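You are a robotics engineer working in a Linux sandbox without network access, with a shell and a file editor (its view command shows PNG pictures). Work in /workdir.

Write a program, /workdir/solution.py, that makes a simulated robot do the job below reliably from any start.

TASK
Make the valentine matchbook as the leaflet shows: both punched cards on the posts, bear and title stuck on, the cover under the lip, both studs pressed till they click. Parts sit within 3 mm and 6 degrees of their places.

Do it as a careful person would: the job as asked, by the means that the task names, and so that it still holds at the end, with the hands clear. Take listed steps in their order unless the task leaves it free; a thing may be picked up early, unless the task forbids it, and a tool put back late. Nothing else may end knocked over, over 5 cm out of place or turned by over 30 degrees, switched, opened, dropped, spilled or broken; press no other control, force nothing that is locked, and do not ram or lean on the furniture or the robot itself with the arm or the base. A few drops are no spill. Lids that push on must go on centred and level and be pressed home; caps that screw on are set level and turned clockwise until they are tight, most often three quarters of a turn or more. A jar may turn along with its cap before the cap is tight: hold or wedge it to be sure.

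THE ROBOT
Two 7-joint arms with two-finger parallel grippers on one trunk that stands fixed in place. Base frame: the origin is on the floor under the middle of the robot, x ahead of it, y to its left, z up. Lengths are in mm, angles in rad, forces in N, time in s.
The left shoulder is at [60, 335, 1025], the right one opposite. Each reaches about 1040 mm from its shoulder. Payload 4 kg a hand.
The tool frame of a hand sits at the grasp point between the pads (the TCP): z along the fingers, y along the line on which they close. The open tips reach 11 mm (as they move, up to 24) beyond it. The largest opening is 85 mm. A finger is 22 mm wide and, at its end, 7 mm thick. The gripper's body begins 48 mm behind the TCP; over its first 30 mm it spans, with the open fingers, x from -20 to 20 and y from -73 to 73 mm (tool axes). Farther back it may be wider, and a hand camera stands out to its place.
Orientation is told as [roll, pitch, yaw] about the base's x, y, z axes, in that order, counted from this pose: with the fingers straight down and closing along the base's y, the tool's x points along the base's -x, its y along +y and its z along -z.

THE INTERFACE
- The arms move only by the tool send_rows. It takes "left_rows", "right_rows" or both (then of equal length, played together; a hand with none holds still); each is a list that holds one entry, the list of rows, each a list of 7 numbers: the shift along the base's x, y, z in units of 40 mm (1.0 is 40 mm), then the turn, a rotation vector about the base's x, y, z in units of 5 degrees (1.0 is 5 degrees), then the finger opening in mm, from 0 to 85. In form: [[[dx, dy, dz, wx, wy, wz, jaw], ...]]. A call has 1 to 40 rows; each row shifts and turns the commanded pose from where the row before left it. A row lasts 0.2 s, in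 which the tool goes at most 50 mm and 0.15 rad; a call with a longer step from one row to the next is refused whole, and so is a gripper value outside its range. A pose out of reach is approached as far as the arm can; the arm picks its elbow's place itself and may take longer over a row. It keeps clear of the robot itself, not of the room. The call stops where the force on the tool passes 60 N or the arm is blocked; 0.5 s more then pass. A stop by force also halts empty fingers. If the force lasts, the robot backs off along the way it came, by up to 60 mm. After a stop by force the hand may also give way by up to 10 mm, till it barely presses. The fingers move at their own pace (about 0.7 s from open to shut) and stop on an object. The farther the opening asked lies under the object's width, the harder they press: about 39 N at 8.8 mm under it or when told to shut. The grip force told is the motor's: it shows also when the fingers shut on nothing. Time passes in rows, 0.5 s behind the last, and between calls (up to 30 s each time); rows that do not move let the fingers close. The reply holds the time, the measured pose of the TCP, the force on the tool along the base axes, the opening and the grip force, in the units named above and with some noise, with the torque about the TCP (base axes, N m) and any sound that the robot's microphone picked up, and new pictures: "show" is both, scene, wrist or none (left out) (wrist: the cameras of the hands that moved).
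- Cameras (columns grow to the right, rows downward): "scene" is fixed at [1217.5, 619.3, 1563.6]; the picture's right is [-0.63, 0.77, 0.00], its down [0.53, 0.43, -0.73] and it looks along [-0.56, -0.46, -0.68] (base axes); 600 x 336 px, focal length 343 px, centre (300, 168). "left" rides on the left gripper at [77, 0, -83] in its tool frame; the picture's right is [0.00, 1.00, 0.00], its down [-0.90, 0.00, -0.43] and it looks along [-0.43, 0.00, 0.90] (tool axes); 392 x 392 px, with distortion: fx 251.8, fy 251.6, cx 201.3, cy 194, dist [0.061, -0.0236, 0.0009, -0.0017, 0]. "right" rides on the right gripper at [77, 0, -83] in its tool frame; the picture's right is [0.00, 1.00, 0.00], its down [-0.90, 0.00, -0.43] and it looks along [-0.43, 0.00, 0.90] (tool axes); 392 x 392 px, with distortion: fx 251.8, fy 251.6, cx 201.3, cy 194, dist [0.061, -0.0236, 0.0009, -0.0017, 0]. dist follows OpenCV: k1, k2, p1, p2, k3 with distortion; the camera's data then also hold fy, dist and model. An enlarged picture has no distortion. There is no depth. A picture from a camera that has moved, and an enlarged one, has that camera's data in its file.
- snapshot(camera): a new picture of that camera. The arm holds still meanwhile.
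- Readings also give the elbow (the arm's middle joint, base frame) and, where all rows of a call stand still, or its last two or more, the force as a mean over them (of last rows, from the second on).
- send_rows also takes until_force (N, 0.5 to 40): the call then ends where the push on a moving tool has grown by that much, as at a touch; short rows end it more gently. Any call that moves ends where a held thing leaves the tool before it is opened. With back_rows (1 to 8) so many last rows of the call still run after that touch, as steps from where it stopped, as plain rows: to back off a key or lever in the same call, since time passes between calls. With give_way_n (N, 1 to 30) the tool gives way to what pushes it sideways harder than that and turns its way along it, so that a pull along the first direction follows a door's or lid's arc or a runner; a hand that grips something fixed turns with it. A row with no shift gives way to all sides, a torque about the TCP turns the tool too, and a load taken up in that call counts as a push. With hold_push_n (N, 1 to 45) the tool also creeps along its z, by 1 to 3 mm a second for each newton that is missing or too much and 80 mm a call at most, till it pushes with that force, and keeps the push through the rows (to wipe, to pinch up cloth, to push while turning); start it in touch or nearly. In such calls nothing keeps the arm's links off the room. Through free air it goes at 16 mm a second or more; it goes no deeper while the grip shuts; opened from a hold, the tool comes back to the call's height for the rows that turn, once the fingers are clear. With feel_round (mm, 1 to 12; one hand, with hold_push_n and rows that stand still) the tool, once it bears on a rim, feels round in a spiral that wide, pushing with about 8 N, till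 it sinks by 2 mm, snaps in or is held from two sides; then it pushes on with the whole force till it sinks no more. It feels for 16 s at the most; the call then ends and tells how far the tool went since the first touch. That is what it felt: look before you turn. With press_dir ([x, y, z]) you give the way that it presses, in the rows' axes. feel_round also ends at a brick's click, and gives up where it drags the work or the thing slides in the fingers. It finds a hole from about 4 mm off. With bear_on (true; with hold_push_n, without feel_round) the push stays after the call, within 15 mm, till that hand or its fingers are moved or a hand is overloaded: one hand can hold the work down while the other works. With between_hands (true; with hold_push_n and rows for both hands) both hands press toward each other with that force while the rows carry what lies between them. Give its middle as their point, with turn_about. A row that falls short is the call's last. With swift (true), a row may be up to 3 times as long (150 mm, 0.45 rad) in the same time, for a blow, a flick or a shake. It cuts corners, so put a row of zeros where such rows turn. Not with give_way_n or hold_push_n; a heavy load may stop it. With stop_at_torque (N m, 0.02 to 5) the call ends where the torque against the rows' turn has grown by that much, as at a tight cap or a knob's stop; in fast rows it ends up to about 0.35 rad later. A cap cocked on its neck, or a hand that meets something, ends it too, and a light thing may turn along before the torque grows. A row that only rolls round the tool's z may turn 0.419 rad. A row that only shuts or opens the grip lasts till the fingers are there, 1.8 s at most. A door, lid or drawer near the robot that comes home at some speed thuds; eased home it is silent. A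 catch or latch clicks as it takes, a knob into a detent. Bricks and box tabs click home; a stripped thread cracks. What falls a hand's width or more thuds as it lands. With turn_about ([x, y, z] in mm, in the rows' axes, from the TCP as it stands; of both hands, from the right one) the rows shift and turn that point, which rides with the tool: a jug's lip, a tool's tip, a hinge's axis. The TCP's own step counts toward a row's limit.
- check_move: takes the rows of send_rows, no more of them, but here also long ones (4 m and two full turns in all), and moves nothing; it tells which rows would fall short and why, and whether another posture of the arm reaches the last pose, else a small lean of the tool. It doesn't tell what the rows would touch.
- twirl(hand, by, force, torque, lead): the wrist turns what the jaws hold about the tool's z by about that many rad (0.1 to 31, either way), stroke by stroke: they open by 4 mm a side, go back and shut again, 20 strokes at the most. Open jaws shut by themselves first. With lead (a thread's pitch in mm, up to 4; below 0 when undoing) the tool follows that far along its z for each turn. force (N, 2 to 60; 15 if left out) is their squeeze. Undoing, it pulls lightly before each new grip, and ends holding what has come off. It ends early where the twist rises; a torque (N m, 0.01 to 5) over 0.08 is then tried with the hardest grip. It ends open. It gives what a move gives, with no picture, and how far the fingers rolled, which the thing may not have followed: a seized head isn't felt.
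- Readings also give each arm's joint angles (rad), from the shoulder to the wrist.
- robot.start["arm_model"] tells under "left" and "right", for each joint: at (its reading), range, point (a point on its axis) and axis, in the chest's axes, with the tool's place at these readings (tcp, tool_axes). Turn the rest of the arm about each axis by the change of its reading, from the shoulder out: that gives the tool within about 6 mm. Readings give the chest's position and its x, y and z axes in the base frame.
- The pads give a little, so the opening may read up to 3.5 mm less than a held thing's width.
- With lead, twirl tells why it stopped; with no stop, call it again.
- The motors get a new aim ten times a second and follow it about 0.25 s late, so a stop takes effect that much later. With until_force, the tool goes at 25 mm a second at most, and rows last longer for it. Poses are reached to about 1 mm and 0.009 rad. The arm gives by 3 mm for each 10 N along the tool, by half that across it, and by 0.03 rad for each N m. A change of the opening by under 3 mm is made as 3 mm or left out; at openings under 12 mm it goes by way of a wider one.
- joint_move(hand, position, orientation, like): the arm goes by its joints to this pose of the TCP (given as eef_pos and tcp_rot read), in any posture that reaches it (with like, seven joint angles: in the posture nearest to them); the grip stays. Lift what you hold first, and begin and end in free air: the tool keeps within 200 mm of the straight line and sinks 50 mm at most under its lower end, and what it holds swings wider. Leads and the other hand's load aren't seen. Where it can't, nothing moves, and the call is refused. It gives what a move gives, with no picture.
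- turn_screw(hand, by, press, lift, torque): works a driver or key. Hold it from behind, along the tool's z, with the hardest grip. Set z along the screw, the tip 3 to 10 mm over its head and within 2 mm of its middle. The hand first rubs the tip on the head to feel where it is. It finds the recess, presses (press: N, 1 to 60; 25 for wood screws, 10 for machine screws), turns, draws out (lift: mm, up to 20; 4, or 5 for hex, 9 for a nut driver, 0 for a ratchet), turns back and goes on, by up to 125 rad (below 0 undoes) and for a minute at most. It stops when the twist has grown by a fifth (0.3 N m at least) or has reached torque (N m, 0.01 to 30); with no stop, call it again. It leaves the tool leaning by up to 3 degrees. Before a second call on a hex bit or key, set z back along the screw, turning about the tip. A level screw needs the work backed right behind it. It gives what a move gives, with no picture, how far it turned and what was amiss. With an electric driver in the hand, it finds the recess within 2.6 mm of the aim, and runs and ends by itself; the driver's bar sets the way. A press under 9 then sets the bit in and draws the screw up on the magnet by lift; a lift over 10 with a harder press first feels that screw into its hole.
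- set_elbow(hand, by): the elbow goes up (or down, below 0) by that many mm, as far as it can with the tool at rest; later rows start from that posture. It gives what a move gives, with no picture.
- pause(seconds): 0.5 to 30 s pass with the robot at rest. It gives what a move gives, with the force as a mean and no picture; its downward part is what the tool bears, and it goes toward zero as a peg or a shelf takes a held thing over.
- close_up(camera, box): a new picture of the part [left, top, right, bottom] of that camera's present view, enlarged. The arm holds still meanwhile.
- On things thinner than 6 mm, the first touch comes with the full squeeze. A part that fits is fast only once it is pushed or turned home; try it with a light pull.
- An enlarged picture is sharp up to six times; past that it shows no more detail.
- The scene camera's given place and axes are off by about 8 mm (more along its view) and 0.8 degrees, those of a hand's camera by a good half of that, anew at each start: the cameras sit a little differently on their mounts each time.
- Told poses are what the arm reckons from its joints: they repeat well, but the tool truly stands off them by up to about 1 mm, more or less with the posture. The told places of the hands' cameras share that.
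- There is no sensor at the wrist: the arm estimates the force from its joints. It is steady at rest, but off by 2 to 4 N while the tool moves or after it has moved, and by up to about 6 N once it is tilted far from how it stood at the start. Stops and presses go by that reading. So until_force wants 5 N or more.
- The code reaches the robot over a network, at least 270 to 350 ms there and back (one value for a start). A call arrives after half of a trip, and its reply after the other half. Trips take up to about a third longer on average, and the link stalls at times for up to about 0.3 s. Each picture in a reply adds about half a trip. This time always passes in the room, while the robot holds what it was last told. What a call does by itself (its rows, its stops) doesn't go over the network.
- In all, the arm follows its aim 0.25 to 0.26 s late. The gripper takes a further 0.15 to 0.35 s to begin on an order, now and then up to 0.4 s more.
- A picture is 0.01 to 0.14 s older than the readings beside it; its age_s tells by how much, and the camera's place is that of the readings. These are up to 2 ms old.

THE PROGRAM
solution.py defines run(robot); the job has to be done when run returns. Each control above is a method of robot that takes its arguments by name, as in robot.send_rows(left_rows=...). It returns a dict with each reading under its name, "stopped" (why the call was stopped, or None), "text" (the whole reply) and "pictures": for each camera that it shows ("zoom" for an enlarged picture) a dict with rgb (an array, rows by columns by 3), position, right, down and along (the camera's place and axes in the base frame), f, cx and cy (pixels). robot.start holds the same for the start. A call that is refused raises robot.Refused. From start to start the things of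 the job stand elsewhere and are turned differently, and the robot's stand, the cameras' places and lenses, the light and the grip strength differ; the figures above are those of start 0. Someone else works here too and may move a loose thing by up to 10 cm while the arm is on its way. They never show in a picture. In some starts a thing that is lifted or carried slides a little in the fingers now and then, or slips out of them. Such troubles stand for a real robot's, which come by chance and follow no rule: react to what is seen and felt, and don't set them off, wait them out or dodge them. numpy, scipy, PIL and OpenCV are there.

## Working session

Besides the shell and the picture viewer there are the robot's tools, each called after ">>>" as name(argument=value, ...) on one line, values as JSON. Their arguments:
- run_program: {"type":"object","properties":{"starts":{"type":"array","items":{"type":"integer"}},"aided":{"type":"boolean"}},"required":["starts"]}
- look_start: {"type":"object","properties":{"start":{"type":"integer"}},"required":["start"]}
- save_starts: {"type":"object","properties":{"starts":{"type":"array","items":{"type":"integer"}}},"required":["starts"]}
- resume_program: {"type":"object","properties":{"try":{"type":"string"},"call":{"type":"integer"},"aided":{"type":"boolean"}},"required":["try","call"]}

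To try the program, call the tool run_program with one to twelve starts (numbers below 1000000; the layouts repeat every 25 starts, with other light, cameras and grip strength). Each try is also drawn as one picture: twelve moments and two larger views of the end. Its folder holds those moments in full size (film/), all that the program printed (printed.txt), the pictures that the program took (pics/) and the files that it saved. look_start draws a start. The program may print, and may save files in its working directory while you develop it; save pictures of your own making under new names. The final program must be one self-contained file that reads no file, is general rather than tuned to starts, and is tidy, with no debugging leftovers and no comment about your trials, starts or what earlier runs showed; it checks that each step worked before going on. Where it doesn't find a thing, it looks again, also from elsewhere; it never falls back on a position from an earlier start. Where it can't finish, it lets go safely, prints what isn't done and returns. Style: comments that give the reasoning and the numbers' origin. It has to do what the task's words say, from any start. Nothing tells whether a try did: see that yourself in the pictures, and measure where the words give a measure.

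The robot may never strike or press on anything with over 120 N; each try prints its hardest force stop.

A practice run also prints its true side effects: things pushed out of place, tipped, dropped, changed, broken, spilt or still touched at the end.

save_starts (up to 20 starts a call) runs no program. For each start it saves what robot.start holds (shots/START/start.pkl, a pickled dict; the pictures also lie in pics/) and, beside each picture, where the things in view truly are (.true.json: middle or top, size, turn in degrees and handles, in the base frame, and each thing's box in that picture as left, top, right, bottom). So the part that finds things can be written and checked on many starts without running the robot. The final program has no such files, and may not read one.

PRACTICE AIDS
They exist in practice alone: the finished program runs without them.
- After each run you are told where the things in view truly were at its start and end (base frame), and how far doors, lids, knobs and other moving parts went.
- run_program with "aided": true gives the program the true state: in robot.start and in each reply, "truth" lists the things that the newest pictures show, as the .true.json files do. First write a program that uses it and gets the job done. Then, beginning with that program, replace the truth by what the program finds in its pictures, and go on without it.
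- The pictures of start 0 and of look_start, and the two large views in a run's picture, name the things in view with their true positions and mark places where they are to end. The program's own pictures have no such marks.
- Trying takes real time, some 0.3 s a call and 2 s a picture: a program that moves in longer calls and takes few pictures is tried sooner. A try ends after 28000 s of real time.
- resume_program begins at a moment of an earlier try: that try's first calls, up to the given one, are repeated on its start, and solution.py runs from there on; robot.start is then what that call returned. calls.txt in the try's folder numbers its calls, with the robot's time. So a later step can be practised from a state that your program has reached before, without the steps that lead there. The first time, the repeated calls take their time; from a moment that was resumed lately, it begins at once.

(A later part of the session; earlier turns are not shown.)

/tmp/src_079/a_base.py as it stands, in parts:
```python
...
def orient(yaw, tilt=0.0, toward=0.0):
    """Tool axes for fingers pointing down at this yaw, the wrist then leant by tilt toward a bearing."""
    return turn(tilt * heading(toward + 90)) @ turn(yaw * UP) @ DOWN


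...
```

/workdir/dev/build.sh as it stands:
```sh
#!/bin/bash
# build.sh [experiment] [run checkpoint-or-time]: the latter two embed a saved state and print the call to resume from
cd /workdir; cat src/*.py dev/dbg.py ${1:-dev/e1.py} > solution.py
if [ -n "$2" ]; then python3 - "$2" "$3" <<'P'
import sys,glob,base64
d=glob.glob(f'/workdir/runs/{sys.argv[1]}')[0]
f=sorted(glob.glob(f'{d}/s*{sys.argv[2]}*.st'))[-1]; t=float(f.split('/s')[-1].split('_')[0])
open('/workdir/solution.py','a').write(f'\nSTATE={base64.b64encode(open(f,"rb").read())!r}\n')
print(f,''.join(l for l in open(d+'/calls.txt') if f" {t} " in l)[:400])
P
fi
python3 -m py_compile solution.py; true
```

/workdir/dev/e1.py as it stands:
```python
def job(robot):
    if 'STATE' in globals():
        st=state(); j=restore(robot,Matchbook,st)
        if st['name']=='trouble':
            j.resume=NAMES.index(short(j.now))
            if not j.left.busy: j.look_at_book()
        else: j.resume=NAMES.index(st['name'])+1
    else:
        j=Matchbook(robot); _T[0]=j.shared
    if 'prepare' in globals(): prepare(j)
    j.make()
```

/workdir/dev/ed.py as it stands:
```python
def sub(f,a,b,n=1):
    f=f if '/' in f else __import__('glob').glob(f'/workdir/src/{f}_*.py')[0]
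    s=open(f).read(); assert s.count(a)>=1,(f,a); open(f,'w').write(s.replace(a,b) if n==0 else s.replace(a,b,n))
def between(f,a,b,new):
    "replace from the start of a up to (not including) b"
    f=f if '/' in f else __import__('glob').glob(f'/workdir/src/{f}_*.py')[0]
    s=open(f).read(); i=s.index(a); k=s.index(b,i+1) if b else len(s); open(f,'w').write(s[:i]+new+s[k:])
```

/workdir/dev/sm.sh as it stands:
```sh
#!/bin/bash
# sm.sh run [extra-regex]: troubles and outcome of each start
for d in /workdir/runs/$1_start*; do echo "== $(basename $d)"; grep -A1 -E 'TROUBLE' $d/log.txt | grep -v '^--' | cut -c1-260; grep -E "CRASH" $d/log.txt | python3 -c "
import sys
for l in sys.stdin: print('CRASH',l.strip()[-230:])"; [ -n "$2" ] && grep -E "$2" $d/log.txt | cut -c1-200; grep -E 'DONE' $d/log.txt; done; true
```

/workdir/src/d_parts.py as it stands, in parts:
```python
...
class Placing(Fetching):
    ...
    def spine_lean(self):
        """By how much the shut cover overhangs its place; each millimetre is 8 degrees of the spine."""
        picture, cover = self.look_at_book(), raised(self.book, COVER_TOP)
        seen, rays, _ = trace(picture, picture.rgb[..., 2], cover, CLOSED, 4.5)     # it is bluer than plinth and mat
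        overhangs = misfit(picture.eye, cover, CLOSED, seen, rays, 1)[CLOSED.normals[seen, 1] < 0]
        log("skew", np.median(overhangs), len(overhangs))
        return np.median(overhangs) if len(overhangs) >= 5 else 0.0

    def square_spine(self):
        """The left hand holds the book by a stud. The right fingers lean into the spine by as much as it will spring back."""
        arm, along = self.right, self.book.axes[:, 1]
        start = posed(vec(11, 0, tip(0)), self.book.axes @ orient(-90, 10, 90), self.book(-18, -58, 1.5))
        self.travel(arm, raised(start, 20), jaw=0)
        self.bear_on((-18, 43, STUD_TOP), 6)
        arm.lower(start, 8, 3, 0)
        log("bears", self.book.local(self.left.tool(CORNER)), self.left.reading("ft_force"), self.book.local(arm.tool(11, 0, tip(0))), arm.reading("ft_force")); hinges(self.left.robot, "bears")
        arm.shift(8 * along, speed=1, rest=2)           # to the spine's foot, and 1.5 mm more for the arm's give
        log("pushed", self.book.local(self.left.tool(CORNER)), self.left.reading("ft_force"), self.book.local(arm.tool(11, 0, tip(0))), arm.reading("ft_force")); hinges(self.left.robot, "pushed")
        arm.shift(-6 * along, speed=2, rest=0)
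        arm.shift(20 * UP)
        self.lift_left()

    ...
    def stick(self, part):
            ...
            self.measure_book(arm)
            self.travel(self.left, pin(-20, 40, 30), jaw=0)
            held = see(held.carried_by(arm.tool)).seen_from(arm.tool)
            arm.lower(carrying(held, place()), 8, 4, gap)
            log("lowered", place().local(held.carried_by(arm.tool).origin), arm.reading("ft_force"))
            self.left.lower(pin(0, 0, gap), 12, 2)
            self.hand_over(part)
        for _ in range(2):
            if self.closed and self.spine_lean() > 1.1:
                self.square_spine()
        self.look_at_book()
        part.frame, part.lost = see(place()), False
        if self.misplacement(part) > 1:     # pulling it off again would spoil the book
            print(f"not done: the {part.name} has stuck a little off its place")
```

>>> resume_program(try="runs/075_start105", call=339, aided=true)

```text
start 105: the program ran to its end; ended at 973 s after 143 calls; force stops 0; side effects: none; picture: runs/082_start105/film.png
truly, at the start (base frame, mm): blue punched card middle [675.0, 105.0, 771.0], turned 178.0 degrees; pink punched card middle [675.0, -325.0, 771.0], turned -178.0 degrees; padded bear sticker middle [580.0, 88.0, 771.0], turned 180.0 degrees; padded title sticker middle [580.0, -345.0, 771.0], turned 180.0 degrees; red press stud middle [562.0, -80.0, 766.0], turned -27.0 degrees; red press stud middle [588.0, -216.0, 766.0], turned -161.0 degrees; matchbook wrap front cover middle [640.0, -183.0, 768.0], turned to -0.0 degrees (shut 90.0, open 0.0); matchbook wrap spine middle [640.0, -136.0, 768.0], turned to -0.0 degrees (shut 90.0, open 0.0); grey project board middle [635.0, -110.0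, 760.0], turned -90.0 degrees; matchbook wrap middle [640.0, -80.0, 768.0], turned 180.0 degrees; matchbook leaflet middle [636.0, 398.0, 883.0], turned -97.0 degrees; matchbook wrap foot fold middle [640.0, -24.0, 768.0], turned to 0.0 degrees (shut 90.0, open 0.0); matchbook wrap lip middle [640.0, -9.0, 768.0], turned to 0.0 degrees (shut 90.0, open 0.0); floral card scrap middle [836.0, -254.0, 756.0], turned -92.0 degrees
truly, at the end (base frame, mm): padded title sticker middle [638.0, -116.0, 777.0], turned -180.0 degrees; red press stud middle [656.0, -36.0, 780.0], turned -27.0 degrees; red press stud middle [620.0, -36.0, 780.0], turned 154.0 degrees; matchbook wrap front cover middle [638.0, -88.0, 776.0], turned to 97.8 degrees (shut 90.0, open 0.0); matchbook wrap spine middle [638.0, -132.0, 772.0], turned to 81.7 degrees (shut 90.0, open 0.0); matchbook wrap middle [638.0, -79.0, 768.0], turned -180.0 degrees; matchbook wrap lip middle [638.0, -40.0, 777.0], turned to 76.8 degrees (shut 90.0, open 0.0); grey project board middle [636.0, -110.0, 760.0], turned -90.0 degrees; matchbook wrap foot fold middle [638.0, -28.0, 773.0], turned to 101.2 degrees (shut 90.0, open 0.0); floral card scrap middle [836.0, -254.0, 756.0], turned -92.0 degrees; matchbook leaflet middle [636.0, 398.0, 883.0], turned -97.0 degrees; decorated library card middle [918.0, -178.0, 765.0], turned -68.0 degrees; black craft mat middle [949.0, -151.0, 753.0], turned -90.0 degrees; scoring board middle [970.0, -137.0, 762.0], turned -89.0 degrees; black jar lid middle [963.0, 8.0, 769.0], turned -89.0 degrees; envelope cutout middle [913.0, 85.0, 757.0], turned -90.0 degrees
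truly, parts that move: matchbook wrap front cover turns from 90 (shut) to 0 (open) degrees: -0 at the start, -0 to 135.8 on the way, 97.8 at the end; matchbook wrap spine turns from 90 (shut) to 0 (open) degrees: -0 at the start, -0 to 103.6 on the way, 81.7 at the end; matchbook wrap foot fold turns from 90 (shut) to 0 (open) degrees: 0 at the start, 0 to 101.3 on the way, 101.2 at the end; matchbook wrap lip turns from 90 (shut) to 0 (open) degrees: 0 at the start, 0 to 77 on the way, 76.8 at the end; heart matchbook cover turns from 0 (shut) to 165 (open) degrees: -0 at the start, -0 to -0 on the way, -0 at the end
```

```bash
cd /workdir; grep -v -E "rest left|coarse|TRUE wrap|book <" runs/082_start105/log.txt | cut -c1-170
```

```text
717.5 misplaced title <[-60.3, -228.5, -5.77] y-0.70 t0.0>
722.7 locate title <[-59.92, -263.71, 3.23] y0.01 t0.0> 0.87
731.2 gripped right [0.0, 0.0, 0.0] 3.20 56.00 16.30 [0.05, 0.51, 0.31] [-1.6, 2.3, 0.9]
748.5 lowered [-0.35, 0.21, 1.83] [-1.1, 1.3, 0.5]
759.3 pinned 1.00 [0.32, -32.04, 9.75] [0.9, 0.2, 5.6] [-0.8, 1.2, -2.7]
764.5 pressed [0.08, -32.01, 8.62] [0.3, -0.5, 3.8]
780.3 skew 0.29 20
783.8 skew 0.29 20
787.0 misplaced title <[0.0, -0.5, 0.0] y-0.00 t0.0>
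787.0 SKEWING -3
825.2 skew 2.46 22
852.4 bears [-17.35, 42.06, 18.74] [-0.3, 0.9, 8.6] [-17.65, -58.02, 1.64] [-1.7, 1.2, -0.1]
852.4    HINGE bears spine 69.0 cover 110.2 foot 101.1 lip 76.9 | [637.0, -82.0, 768.0] y-179.0 t0
855.8 pushed [-17.25, 42.77, 18.72] [-0.5, 2.4, 8.8] [-17.09, -51.66, 1.81] [-1.8, -2.9, 0.6]
855.8    HINGE pushed spine 103.6 cover 75.9 foot 101.1 lip 77.0 | [637.0, -81.0, 768.0] y-179.0 t0
873.7 skew 0.22 19
877.3 skew 0.26 20
877.3 SKEWING -4
915.9 skew 2.75 21
943.6 bears [-17.67, 42.89, 18.63] [0.2, 0.2, 8.8] [-18.03, -57.95, 1.52] [-1.2, 0.6, 1.7]
943.6    HINGE bears spine 65.5 cover 113.6 foot 101.1 lip 76.9 | [638.0, -80.0, 768.0] y-180.0 t0
947.1 pushed [-17.47, 43.49, 18.53] [-0.1, 1.3, 9.2] [-17.78, -51.43, 1.9] [0.2, -2.1, -0.1]
947.1    HINGE pushed spine 100.8 cover 79.8 foot 101.1 lip 76.9 | [638.0, -79.0, 768.0] y-180.0 t0
966.7 skew 0.91 18
970.2 skew 0.91 18
970.2    TRUE red press stud:[620, -36, 780] y154.0 t0 | red press stud:[656, -36, 780] y-27.0 t0 | title sticker:[638, -116, 777] y-180.0 t1
970.2    HINGE end spine 81.7 cover 97.8 foot 101.2 lip 76.8 | [638.0, -79.0, 768.0] y-180.0 t0
```

```bash
cd /workdir; python3 - <<'E'
import sys; sys.path.insert(0,'dev')
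from ed import *
sub('d','orient(-90, 10, 90), self.book(-18, -58, 1.5))','orient(-90, 12, 90), self.book(-18, -58, 1.5))')
sub('d','''            if self.closed and self.spine_lean() > 1.1:
                self.square_spine()
''','''            if not self.closed or self.spine_lean() < 1.1:
                break
            self.square_spine()
''')
E
cp -r src /tmp/src_083; dev/build.sh dev/e1.py
```

```text
(no output)
```

>>> run_program(starts=[95,101,107,108,109,110,111,112,113,114,115,116], aided=true)

```text
start 95: the program ran to its end; ended at 883 s after 413 calls; force stops 0; side effects: none; picture: runs/083_start95/film.png
truly, at the start (base frame, mm): blue punched card middle [725.0, 155.0, 771.0], turned 178.0 degrees; pink punched card middle [725.0, -275.0, 771.0], turned -178.0 degrees; padded bear sticker middle [630.0, 138.0, 771.0], turned 180.0 degrees; padded title sticker middle [630.0, -295.0, 771.0], turned 180.0 degrees; red press stud middle [802.0, 34.0, 758.0], turned -85.0 degrees; red press stud middle [577.0, -54.0, 758.0], turned -126.0 degrees; matchbook leaflet middle [688.0, 465.0, 883.0], turned -85.0 degrees; matchbook wrap front cover middle [690.0, -133.0, 768.0], turned to -0.0 degrees (shut 90.0, open 0.0); matchbook wrap spine middle [690.0, -86.0, 768.0], turned to -0.0 degrees (shut 90.0, open 0.0); matchbook wrap middle [690.0, -30.0, 768.0], turned 180.0 degrees; grey project board middle [685.0, -60.0, 760.0], turned -90.0 degrees; matchbook wrap foot fold middle [690.0, 26.0, 768.0], turned to 0.0 degrees (shut 90.0, open 0.0); matchbook wrap lip middle [690.0, 41.0, 768.0], turned to 0.0 degrees (shut 90.0, open 0.0)
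truly, at the end (base frame, mm): pink punched card middle [693.0, -26.0, 771.0], turned -180.0 degrees; padded title sticker middle [694.0, -64.0, 777.0], turned -180.0 degrees; red press stud middle [711.0, 15.0, 780.0], turned -173.0 degrees; red press stud middle [675.0, 15.0, 780.0], turned -49.0 degrees; matchbook leaflet middle [688.0, 465.0, 883.0], turned -85.0 degrees
truly, parts that move: matchbook wrap front cover turns from 90 (shut) to 0 (open) degrees: -0 at the start, -0 to 97.9 on the way, 96.3 at the end; matchbook wrap spine turns from 90 (shut) to 0 (open) degrees: -0 at the start, -1.9 to 118.3 on the way, 83.2 at the end; matchbook wrap foot fold turns from 90 (shut) to 0 (open) degrees: 0 at the start, 0 to 115.4 on the way, 101 at the end; matchbook wrap lip turns from 90 (shut) to 0 (open) degrees: 0 at the start, -1.7 to 91.1 on the way, 76.9 at the end; heart matchbook cover turns from 0 (shut) to 165 (open) degrees: -0 at the start, -0 to -0 on the way, -0 at the end

start 101: the program ran to its end; ended at 909 s after 449 calls; force stops 0; side effects: none; picture: runs/083_start101/film.png
truly, at the start (base frame, mm): blue punched card middle [675.0, 155.0, 771.0], turned 178.0 degrees; pink punched card middle [675.0, -275.0, 771.0], turned -178.0 degrees; padded bear sticker middle [580.0, 138.0, 771.0], turned 180.0 degrees; padded title sticker middle [580.0, -295.0, 771.0], turned 180.0 degrees; red press stud middle [588.0, 52.0, 766.0], turned -38.0 degrees; red press stud middle [722.0, -56.0, 766.0], turned 81.0 degrees; matchbook wrap front cover middle [640.0, -133.0, 768.0], turned to -0.0 degrees (shut 90.0, open 0.0); matchbook wrap spine middle [640.0, -86.0, 768.0], turned to -0.0 degrees (shut 90.0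, open 0.0); grey project board middle [635.0, -60.0, 760.0], turned -90.0 degrees; matchbook wrap middle [640.0, -30.0, 768.0], turned 180.0 degrees; matchbook wrap foot fold middle [640.0, 26.0, 768.0], turned to 0.0 degrees (shut 90.0, open 0.0); matchbook wrap lip middle [640.0, 41.0, 768.0], turned to 0.0 degrees (shut 90.0, open 0.0); matchbook leaflet middle [633.0, 479.0, 883.0], turned -95.0 degrees; floral card scrap middle [836.0, -204.0, 756.0], turned -92.0 degrees
truly, at the end (base frame, mm): blue punched card middle [640.0, -27.0, 770.0], turned 180.0 degrees; padded bear sticker middle [640.0, -36.0, 773.0], turned 178.0 degrees; padded title sticker middle [640.0, -63.0, 777.0], turned 179.0 degrees; red press stud middle [623.0, 15.0, 780.0], turned -68.0 degrees; red press stud middle [659.0, 15.0, 780.0], turned 81.0 degrees; matchbook leaflet middle [633.0, 479.0, 883.0], turned -95.0 degrees
truly, parts that move: matchbook wrap front cover turns from 90 (shut) to 0 (open) degrees: -0 at the start, -0.1 to 97.9 on the way, 95.9 at the end; matchbook wrap spine turns from 90 (shut) to 0 (open) degrees: -0 at the start, -2.2 to 118.8 on the way, 83.6 at the end; matchbook wrap foot fold turns from 90 (shut) to 0 (open) degrees: 0 at the start, -0.1 to 115.7 on the way, 98 at the end; matchbook wrap lip turns from 90 (shut) to 0 (open) degrees: 0 at the start, 0 to 101.3 on the way, 80.3 at the end

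start 107: the program ran to its end; ended at 831 s after 420 calls; force stops 0; side effects: none; picture: runs/083_start107/film.png
truly, at the start (base frame, mm): blue punched card middle [725.0, 105.0, 771.0], turned 178.0 degrees; pink punched card middle [725.0, -325.0, 771.0], turned -178.0 degrees; padded bear sticker middle [630.0, 89.0, 771.0], turned -180.0 degrees; padded title sticker middle [630.0, -345.0, 771.0], turned -180.0 degrees; red press stud middle [568.0, 30.0, 758.0], turned -79.0 degrees; red press stud middle [609.0, -179.0, 766.0], turned -145.0 degrees; matchbook wrap front cover middle [690.0, -183.0, 768.0], turned to -0.0 degrees (shut 90.0, open 0.0); matchbook wrap spine middle [690.0, -135.0, 768.0], turned to -0.0 degrees (shut 90.0, open 0.0); grey project board middle [685.0, -110.0, 760.0], turned -90.0 degrees; matchbook wrap middle [690.0, -80.0, 768.0], turned -180.0 degrees; matchbook wrap foot fold middle [690.0, -24.0, 768.0], turned to 0.0 degrees (shut 90.0, open 0.0); matchbook wrap lip middle [690.0, -9.0, 768.0], turned to 0.0 degrees (shut 90.0, open 0.0); matchbook leaflet middle [668.0, 439.0, 883.0], turned -91.0 degrees
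truly, at the end (base frame, mm): blue punched card middle [691.0, -73.0, 770.0], turned 179.0 degrees; padded bear sticker middle [691.0, -82.0, 773.0], turned 179.0 degrees; padded title sticker middle [691.0, -108.0, 777.0], turned -180.0 degrees; red press stud middle [710.0, -33.0, 780.0], turned -32.0 degrees; matchbook leaflet middle [668.0, 439.0, 883.0], turned -91.0 degrees
truly, parts that move: matchbook wrap front cover turns from 90 (shut) to 0 (open) degrees: -0 at the start, -0.2 to 95.5 on the way, 78.5 at the end; matchbook wrap spine turns from 90 (shut) to 0 (open) degrees: -0 at the start, -1.3 to 118.5 on the way, 100.9 at the end; matchbook wrap foot fold turns from 90 (shut) to 0 (open) degrees: 0 at the start, -0.8 to 114.8 on the way, 97.5 at the end; matchbook wrap lip turns from 90 (shut) to 0 (open) degrees: 0 at the start, 0 to 100.2 on the way, 80.9 at the end

start 108: the program ran to its end; ended at 923 s after 424 calls; force stops 0; side effects: none; picture: runs/083_start108/film.png
truly, at the start (base frame, mm): blue punched card middle [675.0, 205.0, 771.0], turned 178.0 degrees; pink punched card middle [675.0, -225.0, 771.0], turned -178.0 degrees; padded bear sticker middle [580.0, 189.0, 771.0], turned -180.0 degrees; padded title sticker middle [580.0, -245.0, 771.0], turned -180.0 degrees; red press stud middle [750.0, 113.0, 758.0], turned -97.0 degrees; red press stud middle [727.0, -226.0, 766.0], turned -27.0 degrees; matchbook leaflet middle [643.0, 542.0, 883.0], turned -87.0 degrees; matchbook wrap lip middle [640.0, 91.0, 768.0], turned to 0.0 degrees (shut 90.0, open 0.0); matchbook wrap foot fold middle [640.0, 76.0, 768.0], turned to 0.0 degrees (shut 90.0, open 0.0); wash brush middle [785.0,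 -602.0, 754.0], turned 93.0 degrees
truly, at the end (base frame, mm): padded title sticker middle [643.0, -12.0, 777.0], turned 180.0 degrees; red press stud middle [625.0, 66.0, 780.0], turned -20.0 degrees; red press stud middle [661.0, 65.0, 780.0], turned -27.0 degrees; matchbook leaflet middle [643.0, 542.0, 883.0], turned -87.0 degrees
truly, parts that move: matchbook wrap lip turns from 90 (shut) to 0 (open) degrees: 0 at the start, -0.8 to 95.6 on the way, 76.6 at the end; matchbook wrap foot fold turns from 90 (shut) to 0 (open) degrees: 0 at the start, -0.4 to 116.3 on the way, 101.3 at the end; matchbook wrap spine turns from 90 (shut) to 0 (open) degrees: -0 at the start, -1.5 to 118.3 on the way, 87.4 at the end; matchbook wrap front cover turns from 90 (shut) to 0 (open) degrees: -0 at the start, -0 to 95.5 on the way, 92.1 at the end; cow print matchbook cover turns from 0 (shut) to 165 (open) degrees: 165.2 at the start, 165.2 to 165.2 on the way, 165.2 at the end

start 109: the program ran to its end; ended at 783 s after 385 calls; force stops 0; side effects: none; picture: runs/083_start109/film.png
truly, at the start (base frame, mm): blue punched card middle [725.0, 155.0, 771.0], turned 178.0 degrees; pink punched card middle [725.0, -275.0, 771.0], turned -178.0 degrees; padded bear sticker middle [630.0, 138.0, 771.0], turned 180.0 degrees; padded title sticker middle [630.0, -295.0, 771.0], turned 180.0 degrees; red press stud middle [575.0, -262.0, 758.0], turned 89.0 degrees; red press stud middle [576.0, 52.0, 758.0], turned -87.0 degrees; matchbook wrap front cover middle [690.0, -133.0, 768.0], turned to -0.0 degrees (shut 90.0, open 0.0); matchbook wrap spine middle [690.0, -86.0, 768.0], turned to -0.0 degrees (shut 90.0, open 0.0);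 matchbook wrap lip middle [690.0, 41.0, 768.0], turned to 0.0 degrees (shut 90.0, open 0.0); grey project board middle [685.0, -60.0, 760.0], turned -90.0 degrees; matchbook wrap foot fold middle [690.0, 26.0, 768.0], turned to 0.0 degrees (shut 90.0, open 0.0); matchbook wrap middle [690.0, -30.0, 768.0], turned 180.0 degrees; matchbook leaflet middle [677.0, 492.0, 883.0], turned -91.0 degrees
truly, at the end (base frame, mm): blue punched card middle [690.0, -27.0, 770.0], turned 179.0 degrees; padded bear sticker middle [690.0, -36.0, 773.0], turned 179.0 degrees; padded title sticker middle [690.0, -63.0, 777.0], turned 180.0 degrees; red press stud middle [673.0, 14.0, 780.0], turned -12.0 degrees; matchbook leaflet middle [677.0, 492.0, 883.0], turned -91.0 degrees
truly, parts that move: matchbook wrap front cover turns from 90 (shut) to 0 (open) degrees: -0 at the start, -0.3 to 95.2 on the way, 87.3 at the end; matchbook wrap spine turns from 90 (shut) to 0 (open) degrees: -0 at the start, -1.2 to 118.9 on the way, 92.2 at the end; matchbook wrap lip turns from 90 (shut) to 0 (open) degrees: 0 at the start, 0 to 88.2 on the way, 76.6 at the end; matchbook wrap foot fold turns from 90 (shut) to 0 (open) degrees: 0 at the start, 0 to 116.5 on the way, 101.3 at the end

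start 110: the program ran to its end; ended at 786 s after 376 calls; force stops 0; side effects: none; picture: runs/083_start110/film.png
truly, at the start (base frame, mm): blue punched card middle [675.0, 155.0, 771.0], turned 178.0 degrees; pink punched card middle [675.0, -275.0, 771.0], turned -178.0 degrees; padded bear sticker middle [580.0, 138.0, 771.0], turned 180.0 degrees; padded title sticker middle [580.0, -295.0, 771.0], turned 180.0 degrees; red press stud middle [543.0, 54.0, 766.0], turned -96.0 degrees; red press stud middle [613.0, 99.0, 766.0], turned 103.0 degrees; matchbook wrap front cover middle [640.0, -133.0, 768.0], turned to -0.0 degrees (shut 90.0, open 0.0); matchbook wrap spine middle [640.0, -86.0, 768.0], turned to -0.0 degrees (shut 90.0, open 0.0); matchbook leaflet middle [643.0, 484.0, 883.0], turned -95.0 degrees; matchbook wrap middle [640.0, -30.0, 768.0], turned 180.0 degrees; grey project board middle [635.0, -60.0, 760.0], turned -90.0 degrees; matchbook wrap lip middle [640.0, 41.0, 768.0], turned to 0.0 degrees (shut 90.0, open 0.0); matchbook wrap foot fold middle [640.0, 26.0, 768.0], turned to 0.0 degrees (shut 90.0, open 0.0)
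truly, at the end (base frame, mm): blue punched card middle [642.0, -29.0, 770.0], turned 180.0 degrees; padded bear sticker middle [641.0, -39.0, 773.0], turned 179.0 degrees; padded title sticker middle [641.0, -67.0, 777.0], turned 179.0 degrees; red press stud middle [624.0, 12.0, 780.0], turned -97.0 degrees; red press stud middle [660.0, 12.0, 780.0], turned 100.0 degrees; matchbook leaflet middle [643.0, 484.0, 883.0], turned -95.0 degrees
truly, parts that move: matchbook wrap front cover turns from 90 (shut) to 0 (open) degrees: -0 at the start, -2.6 to 96.3 on the way, 94.5 at the end; matchbook wrap spine turns from 90 (shut) to 0 (open) degrees: -0 at the start, -1.8 to 119.2 on the way, 85 at the end; matchbook wrap lip turns from 90 (shut) to 0 (open) degrees: 0 at the start, 0 to 89.5 on the way, 76.8 at the end; matchbook wrap foot fold turns from 90 (shut) to 0 (open) degrees: 0 at the start, 0 to 112.3 on the way, 101.1 at the end

start 111: the program ran to its end; ended at 783 s after 385 calls; force stops 0; side effects: none; picture: runs/083_start111/film.png
truly, at the start (base frame, mm): blue punched card middle [725.0, 105.0, 771.0], turned 178.0 degrees; pink punched card middle [725.0, -325.0, 771.0], turned -178.0 degrees; padded bear sticker middle [630.0, 88.0, 771.0], turned 180.0 degrees; padded title sticker middle [630.0, -345.0, 771.0], turned 180.0 degrees; red press stud middle [769.0, -140.0, 766.0], turned 17.0 degrees; red press stud middle [609.0, -65.0, 766.0], turned -20.0 degrees; matchbook wrap front cover middle [690.0, -183.0, 768.0], turned to -0.0 degrees (shut 90.0, open 0.0); matchbook wrap spine middle [690.0, -136.0, 768.0], turned to -0.0 degrees (shut 90.0, open 0.0); grey project board middle [685.0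, -110.0, 760.0], turned -90.0 degrees; matchbook wrap middle [690.0, -80.0, 768.0], turned 180.0 degrees; matchbook leaflet middle [663.0, 400.0, 883.0], turned -93.0 degrees; matchbook wrap foot fold middle [690.0, -24.0, 768.0], turned to 0.0 degrees (shut 90.0, open 0.0); matchbook wrap lip middle [690.0, -9.0, 768.0], turned to 0.0 degrees (shut 90.0, open 0.0)
truly, at the end (base frame, mm): blue punched card middle [693.0, -76.0, 770.0], turned 180.0 degrees; padded bear sticker middle [692.0, -85.0, 773.0], turned 179.0 degrees; padded title sticker middle [693.0, -112.0, 777.0], turned 180.0 degrees; red press stud middle [675.0, -34.0, 780.0], turned -23.0 degrees; matchbook leaflet middle [663.0, 400.0, 883.0], turned -93.0 degrees
truly, parts that move: matchbook wrap front cover turns from 90 (shut) to 0 (open) degrees: -0 at the start, -0 to 95.4 on the way, 91.2 at the end; matchbook wrap spine turns from 90 (shut) to 0 (open) degrees: -0 at the start, -1.5 to 118.4 on the way, 88.3 at the end; matchbook wrap foot fold turns from 90 (shut) to 0 (open) degrees: 0 at the start, -0.2 to 118 on the way, 101.3 at the end; matchbook wrap lip turns from 90 (shut) to 0 (open) degrees: 0 at the start, 0 to 95.9 on the way, 76.6 at the end

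start 112: the program ran to its end; ended at 776 s after 380 calls; force stops 0; side effects: none; picture: runs/083_start112/film.png
truly, at the start (base frame, mm): blue punched card middle [725.0, 155.0, 771.0], turned 178.0 degrees; pink punched card middle [725.0, -275.0, 771.0], turned -178.0 degrees; padded bear sticker middle [630.0, 138.0, 771.0], turned 180.0 degrees; padded title sticker middle [630.0, -295.0, 771.0], turned 180.0 degrees; red press stud middle [634.0, -9.0, 766.0], turned 163.0 degrees; red press stud middle [758.0, -90.0, 766.0], turned 4.0 degrees; matchbook leaflet middle [675.0, 463.0, 883.0], turned -95.0 degrees; matchbook wrap lip middle [690.0, 41.0, 768.0], turned to 0.0 degrees (shut 90.0, open 0.0); matchbook wrap foot fold middle [690.0, 26.0, 768.0], turned to 0.0 degrees (shut 90.0, open 0.0); matchbook wrap middle [690.0, -30.0, 768.0], turned 180.0 degrees
truly, at the end (base frame, mm): blue punched card middle [694.0, -27.0, 770.0], turned 179.0 degrees; padded bear sticker middle [693.0, -36.0, 773.0], turned 178.0 degrees; padded title sticker middle [693.0, -64.0, 777.0], turned 178.0 degrees; red press stud middle [677.0, 14.0, 780.0], turned 162.0 degrees; red press stud middle [713.0, 13.0, 780.0], turned 3.0 degrees; matchbook leaflet middle [675.0, 463.0, 883.0], turned -95.0 degrees
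truly, parts that move: matchbook wrap lip turns from 90 (shut) to 0 (open) degrees: 0 at the start, 0 to 95.4 on the way, 76.9 at the end; matchbook wrap foot fold turns from 90 (shut) to 0 (open) degrees: 0 at the start, 0 to 116.5 on the way, 101.1 at the end; matchbook wrap spine turns from 90 (shut) to 0 (open) degrees: -0 at the start, -1.6 to 118.2 on the way, 87.9 at the end; matchbook wrap front cover turns from 90 (shut) to 0 (open) degrees: -0 at the start, -0 to 95.4 on the way, 91.6 at the end

start 113: the program ran to its end; ended at 780 s after 379 calls; force stops 0; side effects: none; picture: runs/083_start113/film.png
truly, at the start (base frame, mm): blue punched card middle [675.0, 155.0, 771.0], turned 178.0 degrees; pink punched card middle [675.0, -275.0, 771.0], turned -178.0 degrees; padded bear sticker middle [580.0, 139.0, 771.0], turned -180.0 degrees; padded title sticker middle [580.0, -295.0, 771.0], turned -180.0 degrees; red press stud middle [558.0, 25.0, 766.0], turned 20.0 degrees; red press stud middle [575.0, -80.0, 766.0], turned -115.0 degrees; matchbook wrap front cover middle [640.0, -133.0, 768.0], turned to -0.0 degrees (shut 90.0, open 0.0); matchbook wrap spine middle [640.0, -85.0, 768.0], turned to -0.0 degrees (shut 90.0, open 0.0); matchbook wrap lip middle [640.0, 41.0, 768.0], turned to 0.0 degrees (shut 90.0, open 0.0); matchbook wrap foot fold middle [640.0, 26.0, 768.0], turned to 0.0 degrees (shut 90.0, open 0.0); matchbook wrap middle [640.0, -30.0, 768.0], turned -180.0 degrees; matchbook leaflet middle [649.0, 505.0, 883.0], turned -91.0 degrees; grey project board middle [635.0, -60.0, 760.0], turned -90.0 degrees
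truly, at the end (base frame, mm): blue punched card middle [640.0, -29.0, 770.0], turned -180.0 degrees; padded bear sticker middle [640.0, -38.0, 773.0], turned 179.0 degrees; padded title sticker middle [640.0, -66.0, 777.0], turned -180.0 degrees; red press stud middle [658.0, 12.0, 780.0], turned 20.0 degrees; red press stud middle [622.0, 12.0, 780.0], turned -117.0 degrees; matchbook leaflet middle [649.0, 505.0, 883.0], turned -91.0 degrees
truly, parts that move: matchbook wrap front cover turns from 90 (shut) to 0 (open) degrees: -0 at the start, -0 to 95.6 on the way, 93.4 at the end; matchbook wrap spine turns from 90 (shut) to 0 (open) degrees: -0 at the start, -1.5 to 118.4 on the way, 86.1 at the end; matchbook wrap lip turns from 90 (shut) to 0 (open) degrees: 0 at the start, 0 to 86.9 on the way, 76.4 at the end; matchbook wrap foot fold turns from 90 (shut) to 0 (open) degrees: 0 at the start, 0 to 116.4 on the way, 101.4 at the end

start 114: the program ran to its end; ended at 791 s after 384 calls; force stops 0; side effects: none; picture: runs/083_start114/film.png
truly, at the start (base frame, mm): blue punched card middle [725.0, 55.0, 771.0], turned 178.0 degrees; pink punched card middle [725.0, -375.0, 771.0], turned -178.0 degrees; padded bear sticker middle [630.0, 38.0, 771.0], turned 180.0 degrees; padded title sticker middle [630.0, -395.0, 771.0], turned 180.0 degrees; red press stud middle [797.0, -336.0, 758.0], turned -55.0 degrees; red press stud middle [620.0, -85.0, 766.0], turned 143.0 degrees; matchbook wrap lip middle [690.0, -59.0, 768.0], turned to 0.0 degrees (shut 90.0, open 0.0); matchbook wrap foot fold middle [690.0, -74.0, 768.0], turned to 0.0 degrees (shut 90.0, open 0.0); matchbook wrap middle [690.0, -130.0, 768.0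], turned 180.0 degrees; matchbook leaflet middle [686.0, 386.0, 883.0], turned -88.0 degrees
truly, at the end (base frame, mm): blue punched card middle [690.0, -130.0, 770.0], turned 180.0 degrees; padded bear sticker middle [690.0, -139.0, 773.0], turned -180.0 degrees; padded title sticker middle [690.0, -166.0, 777.0], turned -180.0 degrees; red press stud middle [672.0, -89.0, 780.0], turned 143.0 degrees; matchbook leaflet middle [686.0, 386.0, 883.0], turned -88.0 degrees
truly, parts that move: matchbook wrap lip turns from 90 (shut) to 0 (open) degrees: 0 at the start, 0 to 95.7 on the way, 77.1 at the end; matchbook wrap foot fold turns from 90 (shut) to 0 (open) degrees: 0 at the start, 0 to 118.4 on the way, 100.8 at the end; matchbook wrap front cover turns from 90 (shut) to 0 (open) degrees: -0 at the start, -0 to 95.1 on the way, 90.2 at the end; matchbook wrap spine turns from 90 (shut) to 0 (open) degrees: -0 at the start, -1.6 to 118.6 on the way, 89.4 at the end

start 115: the program ran to its end; ended at 762 s after 380 calls; force stops 0; side effects: none; picture: runs/083_start115/film.png
truly, at the start (base frame, mm): blue punched card middle [675.0, 205.0, 771.0], turned 178.0 degrees; pink punched card middle [675.0, -225.0, 771.0], turned -178.0 degrees; padded bear sticker middle [580.0, 188.0, 771.0], turned 180.0 degrees; padded title sticker middle [580.0, -245.0, 771.0], turned 180.0 degrees; red press stud middle [565.0, 82.0, 766.0], turned 157.0 degrees; red press stud middle [663.0, -145.0, 766.0], turned -61.0 degrees; matchbook leaflet middle [639.0, 502.0, 883.0], turned -90.0 degrees; matchbook wrap front cover middle [640.0, -83.0, 768.0], turned to -0.0 degrees (shut 90.0, open 0.0); matchbook wrap spine middle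 [640.0, -36.0, 768.0], turned to -0.0 degrees (shut 90.0, open 0.0); matchbook wrap middle [640.0, 20.0, 768.0], turned 180.0 degrees; grey project board middle [635.0, -10.0, 760.0], turned -90.0 degrees; matchbook wrap foot fold middle [640.0, 76.0, 768.0], turned to 0.0 degrees (shut 90.0, open 0.0); matchbook wrap lip middle [640.0, 91.0, 768.0], turned to 0.0 degrees (shut 90.0, open 0.0)
truly, at the end (base frame, mm): blue punched card middle [643.0, 24.0, 770.0], turned 179.0 degrees; padded bear sticker middle [642.0, 15.0, 773.0], turned 178.0 degrees; padded title sticker middle [642.0, -13.0, 777.0], turned 179.0 degrees; red press stud middle [625.0, 65.0, 780.0], turned 155.0 degrees; matchbook leaflet middle [639.0, 502.0, 883.0], turned -90.0 degrees
truly, parts that move: matchbook wrap front cover turns from 90 (shut) to 0 (open) degrees: -0 at the start, -0.1 to 96.2 on the way, 92.9 at the end; matchbook wrap spine turns from 90 (shut) to 0 (open) degrees: -0 at the start, -1.7 to 118.8 on the way, 86.6 at the end; matchbook wrap foot fold turns from 90 (shut) to 0 (open) degrees: 0 at the start, 0 to 116.7 on the way, 101.3 at the end; matchbook wrap lip turns from 90 (shut) to 0 (open) degrees: 0 at the start, 0 to 95.8 on the way, 76.6 at the end

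start 116: the program ran to its end; ended at 792 s after 378 calls; force stops 0; side effects: none; picture: runs/083_start116/film.png
truly, at the start (base frame, mm): blue punched card middle [625.0, 155.0, 771.0], turned 178.0 degrees; pink punched card middle [625.0, -275.0, 771.0], turned -178.0 degrees; padded bear sticker middle [530.0, 139.0, 771.0], turned -180.0 degrees; padded title sticker middle [530.0, -295.0, 771.0], turned -180.0 degrees; red press stud middle [562.0, -198.0, 766.0], turned -81.0 degrees; red press stud middle [476.0, -76.0, 758.0], turned 137.0 degrees; matchbook leaflet middle [573.0, 442.0, 883.0], turned -87.0 degrees; matchbook wrap lip middle [590.0, 41.0, 768.0], turned to 0.0 degrees (shut 90.0, open 0.0); matchbook wrap foot fold middle [590.0, 26.0, 768.0], turned to 0.0 degrees (shut 90.0, open 0.0); matchbook wrap front cover middle [590.0, -133.0, 768.0], turned to -0.0 degrees (shut 90.0, open 0.0); matchbook wrap middle [590.0, -30.0, 768.0], turned -180.0 degrees; matchbook wrap spine middle [590.0, -85.0, 768.0], turned to -0.0 degrees (shut 90.0, open 0.0); pink library card middle [785.0, 335.0, 750.0], turned -86.0 degrees; grey project board middle [585.0, -60.0, 760.0], turned -90.0 degrees; cream library card middle [782.0, 415.0, 750.0], turned -93.0 degrees
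truly, at the end (base frame, mm): padded title sticker middle [591.0, -64.0, 777.0], turned 179.0 degrees; red press stud middle [573.0, 14.0, 780.0], turned -82.0 degrees; red press stud middle [609.0, 14.0, 780.0], turned -149.0 degrees; matchbook leaflet middle [573.0, 442.0, 883.0], turned -87.0 degrees; word sticker middle [746.0, -455.0, 751.0], turned -90.0 degrees
truly, parts that move: matchbook wrap lip turns from 90 (shut) to 0 (open) degrees: 0 at the start, -3.4 to 94.5 on the way, 76.9 at the end; matchbook wrap foot fold turns from 90 (shut) to 0 (open) degrees: 0 at the start, -0.6 to 119.9 on the way, 101 at the end; matchbook wrap front cover turns from 90 (shut) to 0 (open) degrees: -0 at the start, -0 to 95.8 on the way, 90.6 at the end; matchbook wrap spine turns from 90 (shut) to 0 (open) degrees: -0 at the start, -1.3 to 119.6 on the way, 88.9 at the end; heart matchbook cover turns from 0 (shut) to 165 (open) degrees: -0 at the start, -0 to -0 on the way, -0 at the end
```

```bash
cd /workdir; dev/sm.sh 083 'HINGE end|skew|open lip'
```

```text
== 083_start101
747.5 TROUBLE something slipped out of the right hand
747.5    TRUE bear sticker:[641, -36, 773] y179.0 t0 | blue card:[640, -26, 770] y-180.0 t0 | title sticker:[629, -261, 759] y-177.0 t0
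550.7 open lip [[-0.25, 0.25, 0.0], [-0.5, 0.25, 0.0]] 0.94 0.87
895.5 skew 1.10 17
898.6    HINGE end spine 83.6 cover 95.9 foot 98.0 lip 80.3 | [640.0, -28.0, 768.0] y180.0 t0
898.6 DONE
== 083_start107
525.0 open lip [[0.5, 0.0, 0.0], [0.5, 0.25, 0.0]] 0.94 0.87
771.1 skew 1.32 17
818.4 skew -0.70 19
821.6    HINGE end spine 100.9 cover 78.5 foot 97.5 lip 80.9 | [691.0, -76.0, 768.0] y180.0 t0
821.6 DONE
== 083_start108
678.4 open lip [[-0.0, 0.25, 0.0], [-0.0, 0.5, 0.0]] 0.94 0.87
908.5 skew 0.46 19
912.1    HINGE end spine 87.4 cover 92.1 foot 101.3 lip 76.6 | [643.0, 22.0, 768.0] y180.0 t0
912.1 DONE
== 083_start109
542.6 open lip [[1.0, -0.75, 0.0], [1.0, -1.0, 0.0]] 0.94 0.89
769.2 skew -0.43 12
772.7    HINGE end spine 92.2 cover 87.3 foot 101.3 lip 76.6 | [690.0, -29.0, 768.0] y179.0 t0
772.7 DONE
== 083_start110
545.5 open lip [[0.5, -0.5, 0.0], [0.25, -0.25, 0.0]] 0.94 0.89
771.5 skew 0.51 19
775.0    HINGE end spine 85.0 cover 94.5 foot 101.1 lip 76.8 | [642.0, -31.0, 768.0] y179.0 t0
775.0 DONE
== 083_start111
540.2 open lip [[2.0, 0.75, 0.0], [1.75, 0.75, 0.0]] 0.94 0.89
768.9 skew 0.08 19
772.3    HINGE end spine 88.3 cover 91.2 foot 101.3 lip 76.6 | [693.0, -77.0, 768.0] y180.0 t0
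772.3 DONE
== 083_start112
534.6 open lip [[-0.0, 0.25, 0.0], [0.0, 0.25, 0.0]] 0.93 0.88
762.2 skew 0.26 17
765.5    HINGE end spine 87.9 cover 91.6 foot 101.1 lip 76.9 | [694.0, -29.0, 768.0] y179.0 t0
765.5 DONE
== 083_start113
542.9 open lip [[1.0, -0.75, 0.0], [0.75, -0.5, 0.0]] 0.94 0.89
765.9 skew 0.54 18
769.2    HINGE end spine 86.1 cover 93.4 foot 101.4 lip 76.4 | [640.0, -31.0, 768.0] y-180.0 t0
769.2 DONE
== 083_start114
549.8 open lip [[0.5, 0.25, 0.0], [0.5, 0.5, 0.0]] 0.94 0.87
777.5 skew 0.17 19
780.8    HINGE end spine 89.4 cover 90.2 foot 100.8 lip 77.1 | [690.0, -132.0, 768.0] y-180.0 t0
780.8 DONE
== 083_start115
530.1 open lip [[0.0, 0.0, 0.0], [-0.25, 0.0, 0.0]] 0.95 0.88
749.2 skew 0.60 20
752.3    HINGE end spine 86.6 cover 92.9 foot 101.3 lip 76.6 | [642.0, 22.0, 768.0] y179.0 t0
752.3 DONE
== 083_start116
553.5 open lip [[0.5, -1.0, 0.0], [0.25, -1.0, 0.0]] 0.94 0.90
778.2 skew 0.13 11
781.7    HINGE end spine 88.9 cover 90.6 foot 101.0 lip 76.9 | None yNone tNone
781.7 DONE
== 083_start95
640.3 open lip [[0.0, -0.5, 0.0], [-0.0, -0.25, 0.0]] 0.94 0.89
869.6 skew 0.81 16
872.9    HINGE end spine 83.2 cover 96.3 foot 101.0 lip 76.9 | [693.0, -28.0, 768.0] y-180.0 t0
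872.9 DONE
```

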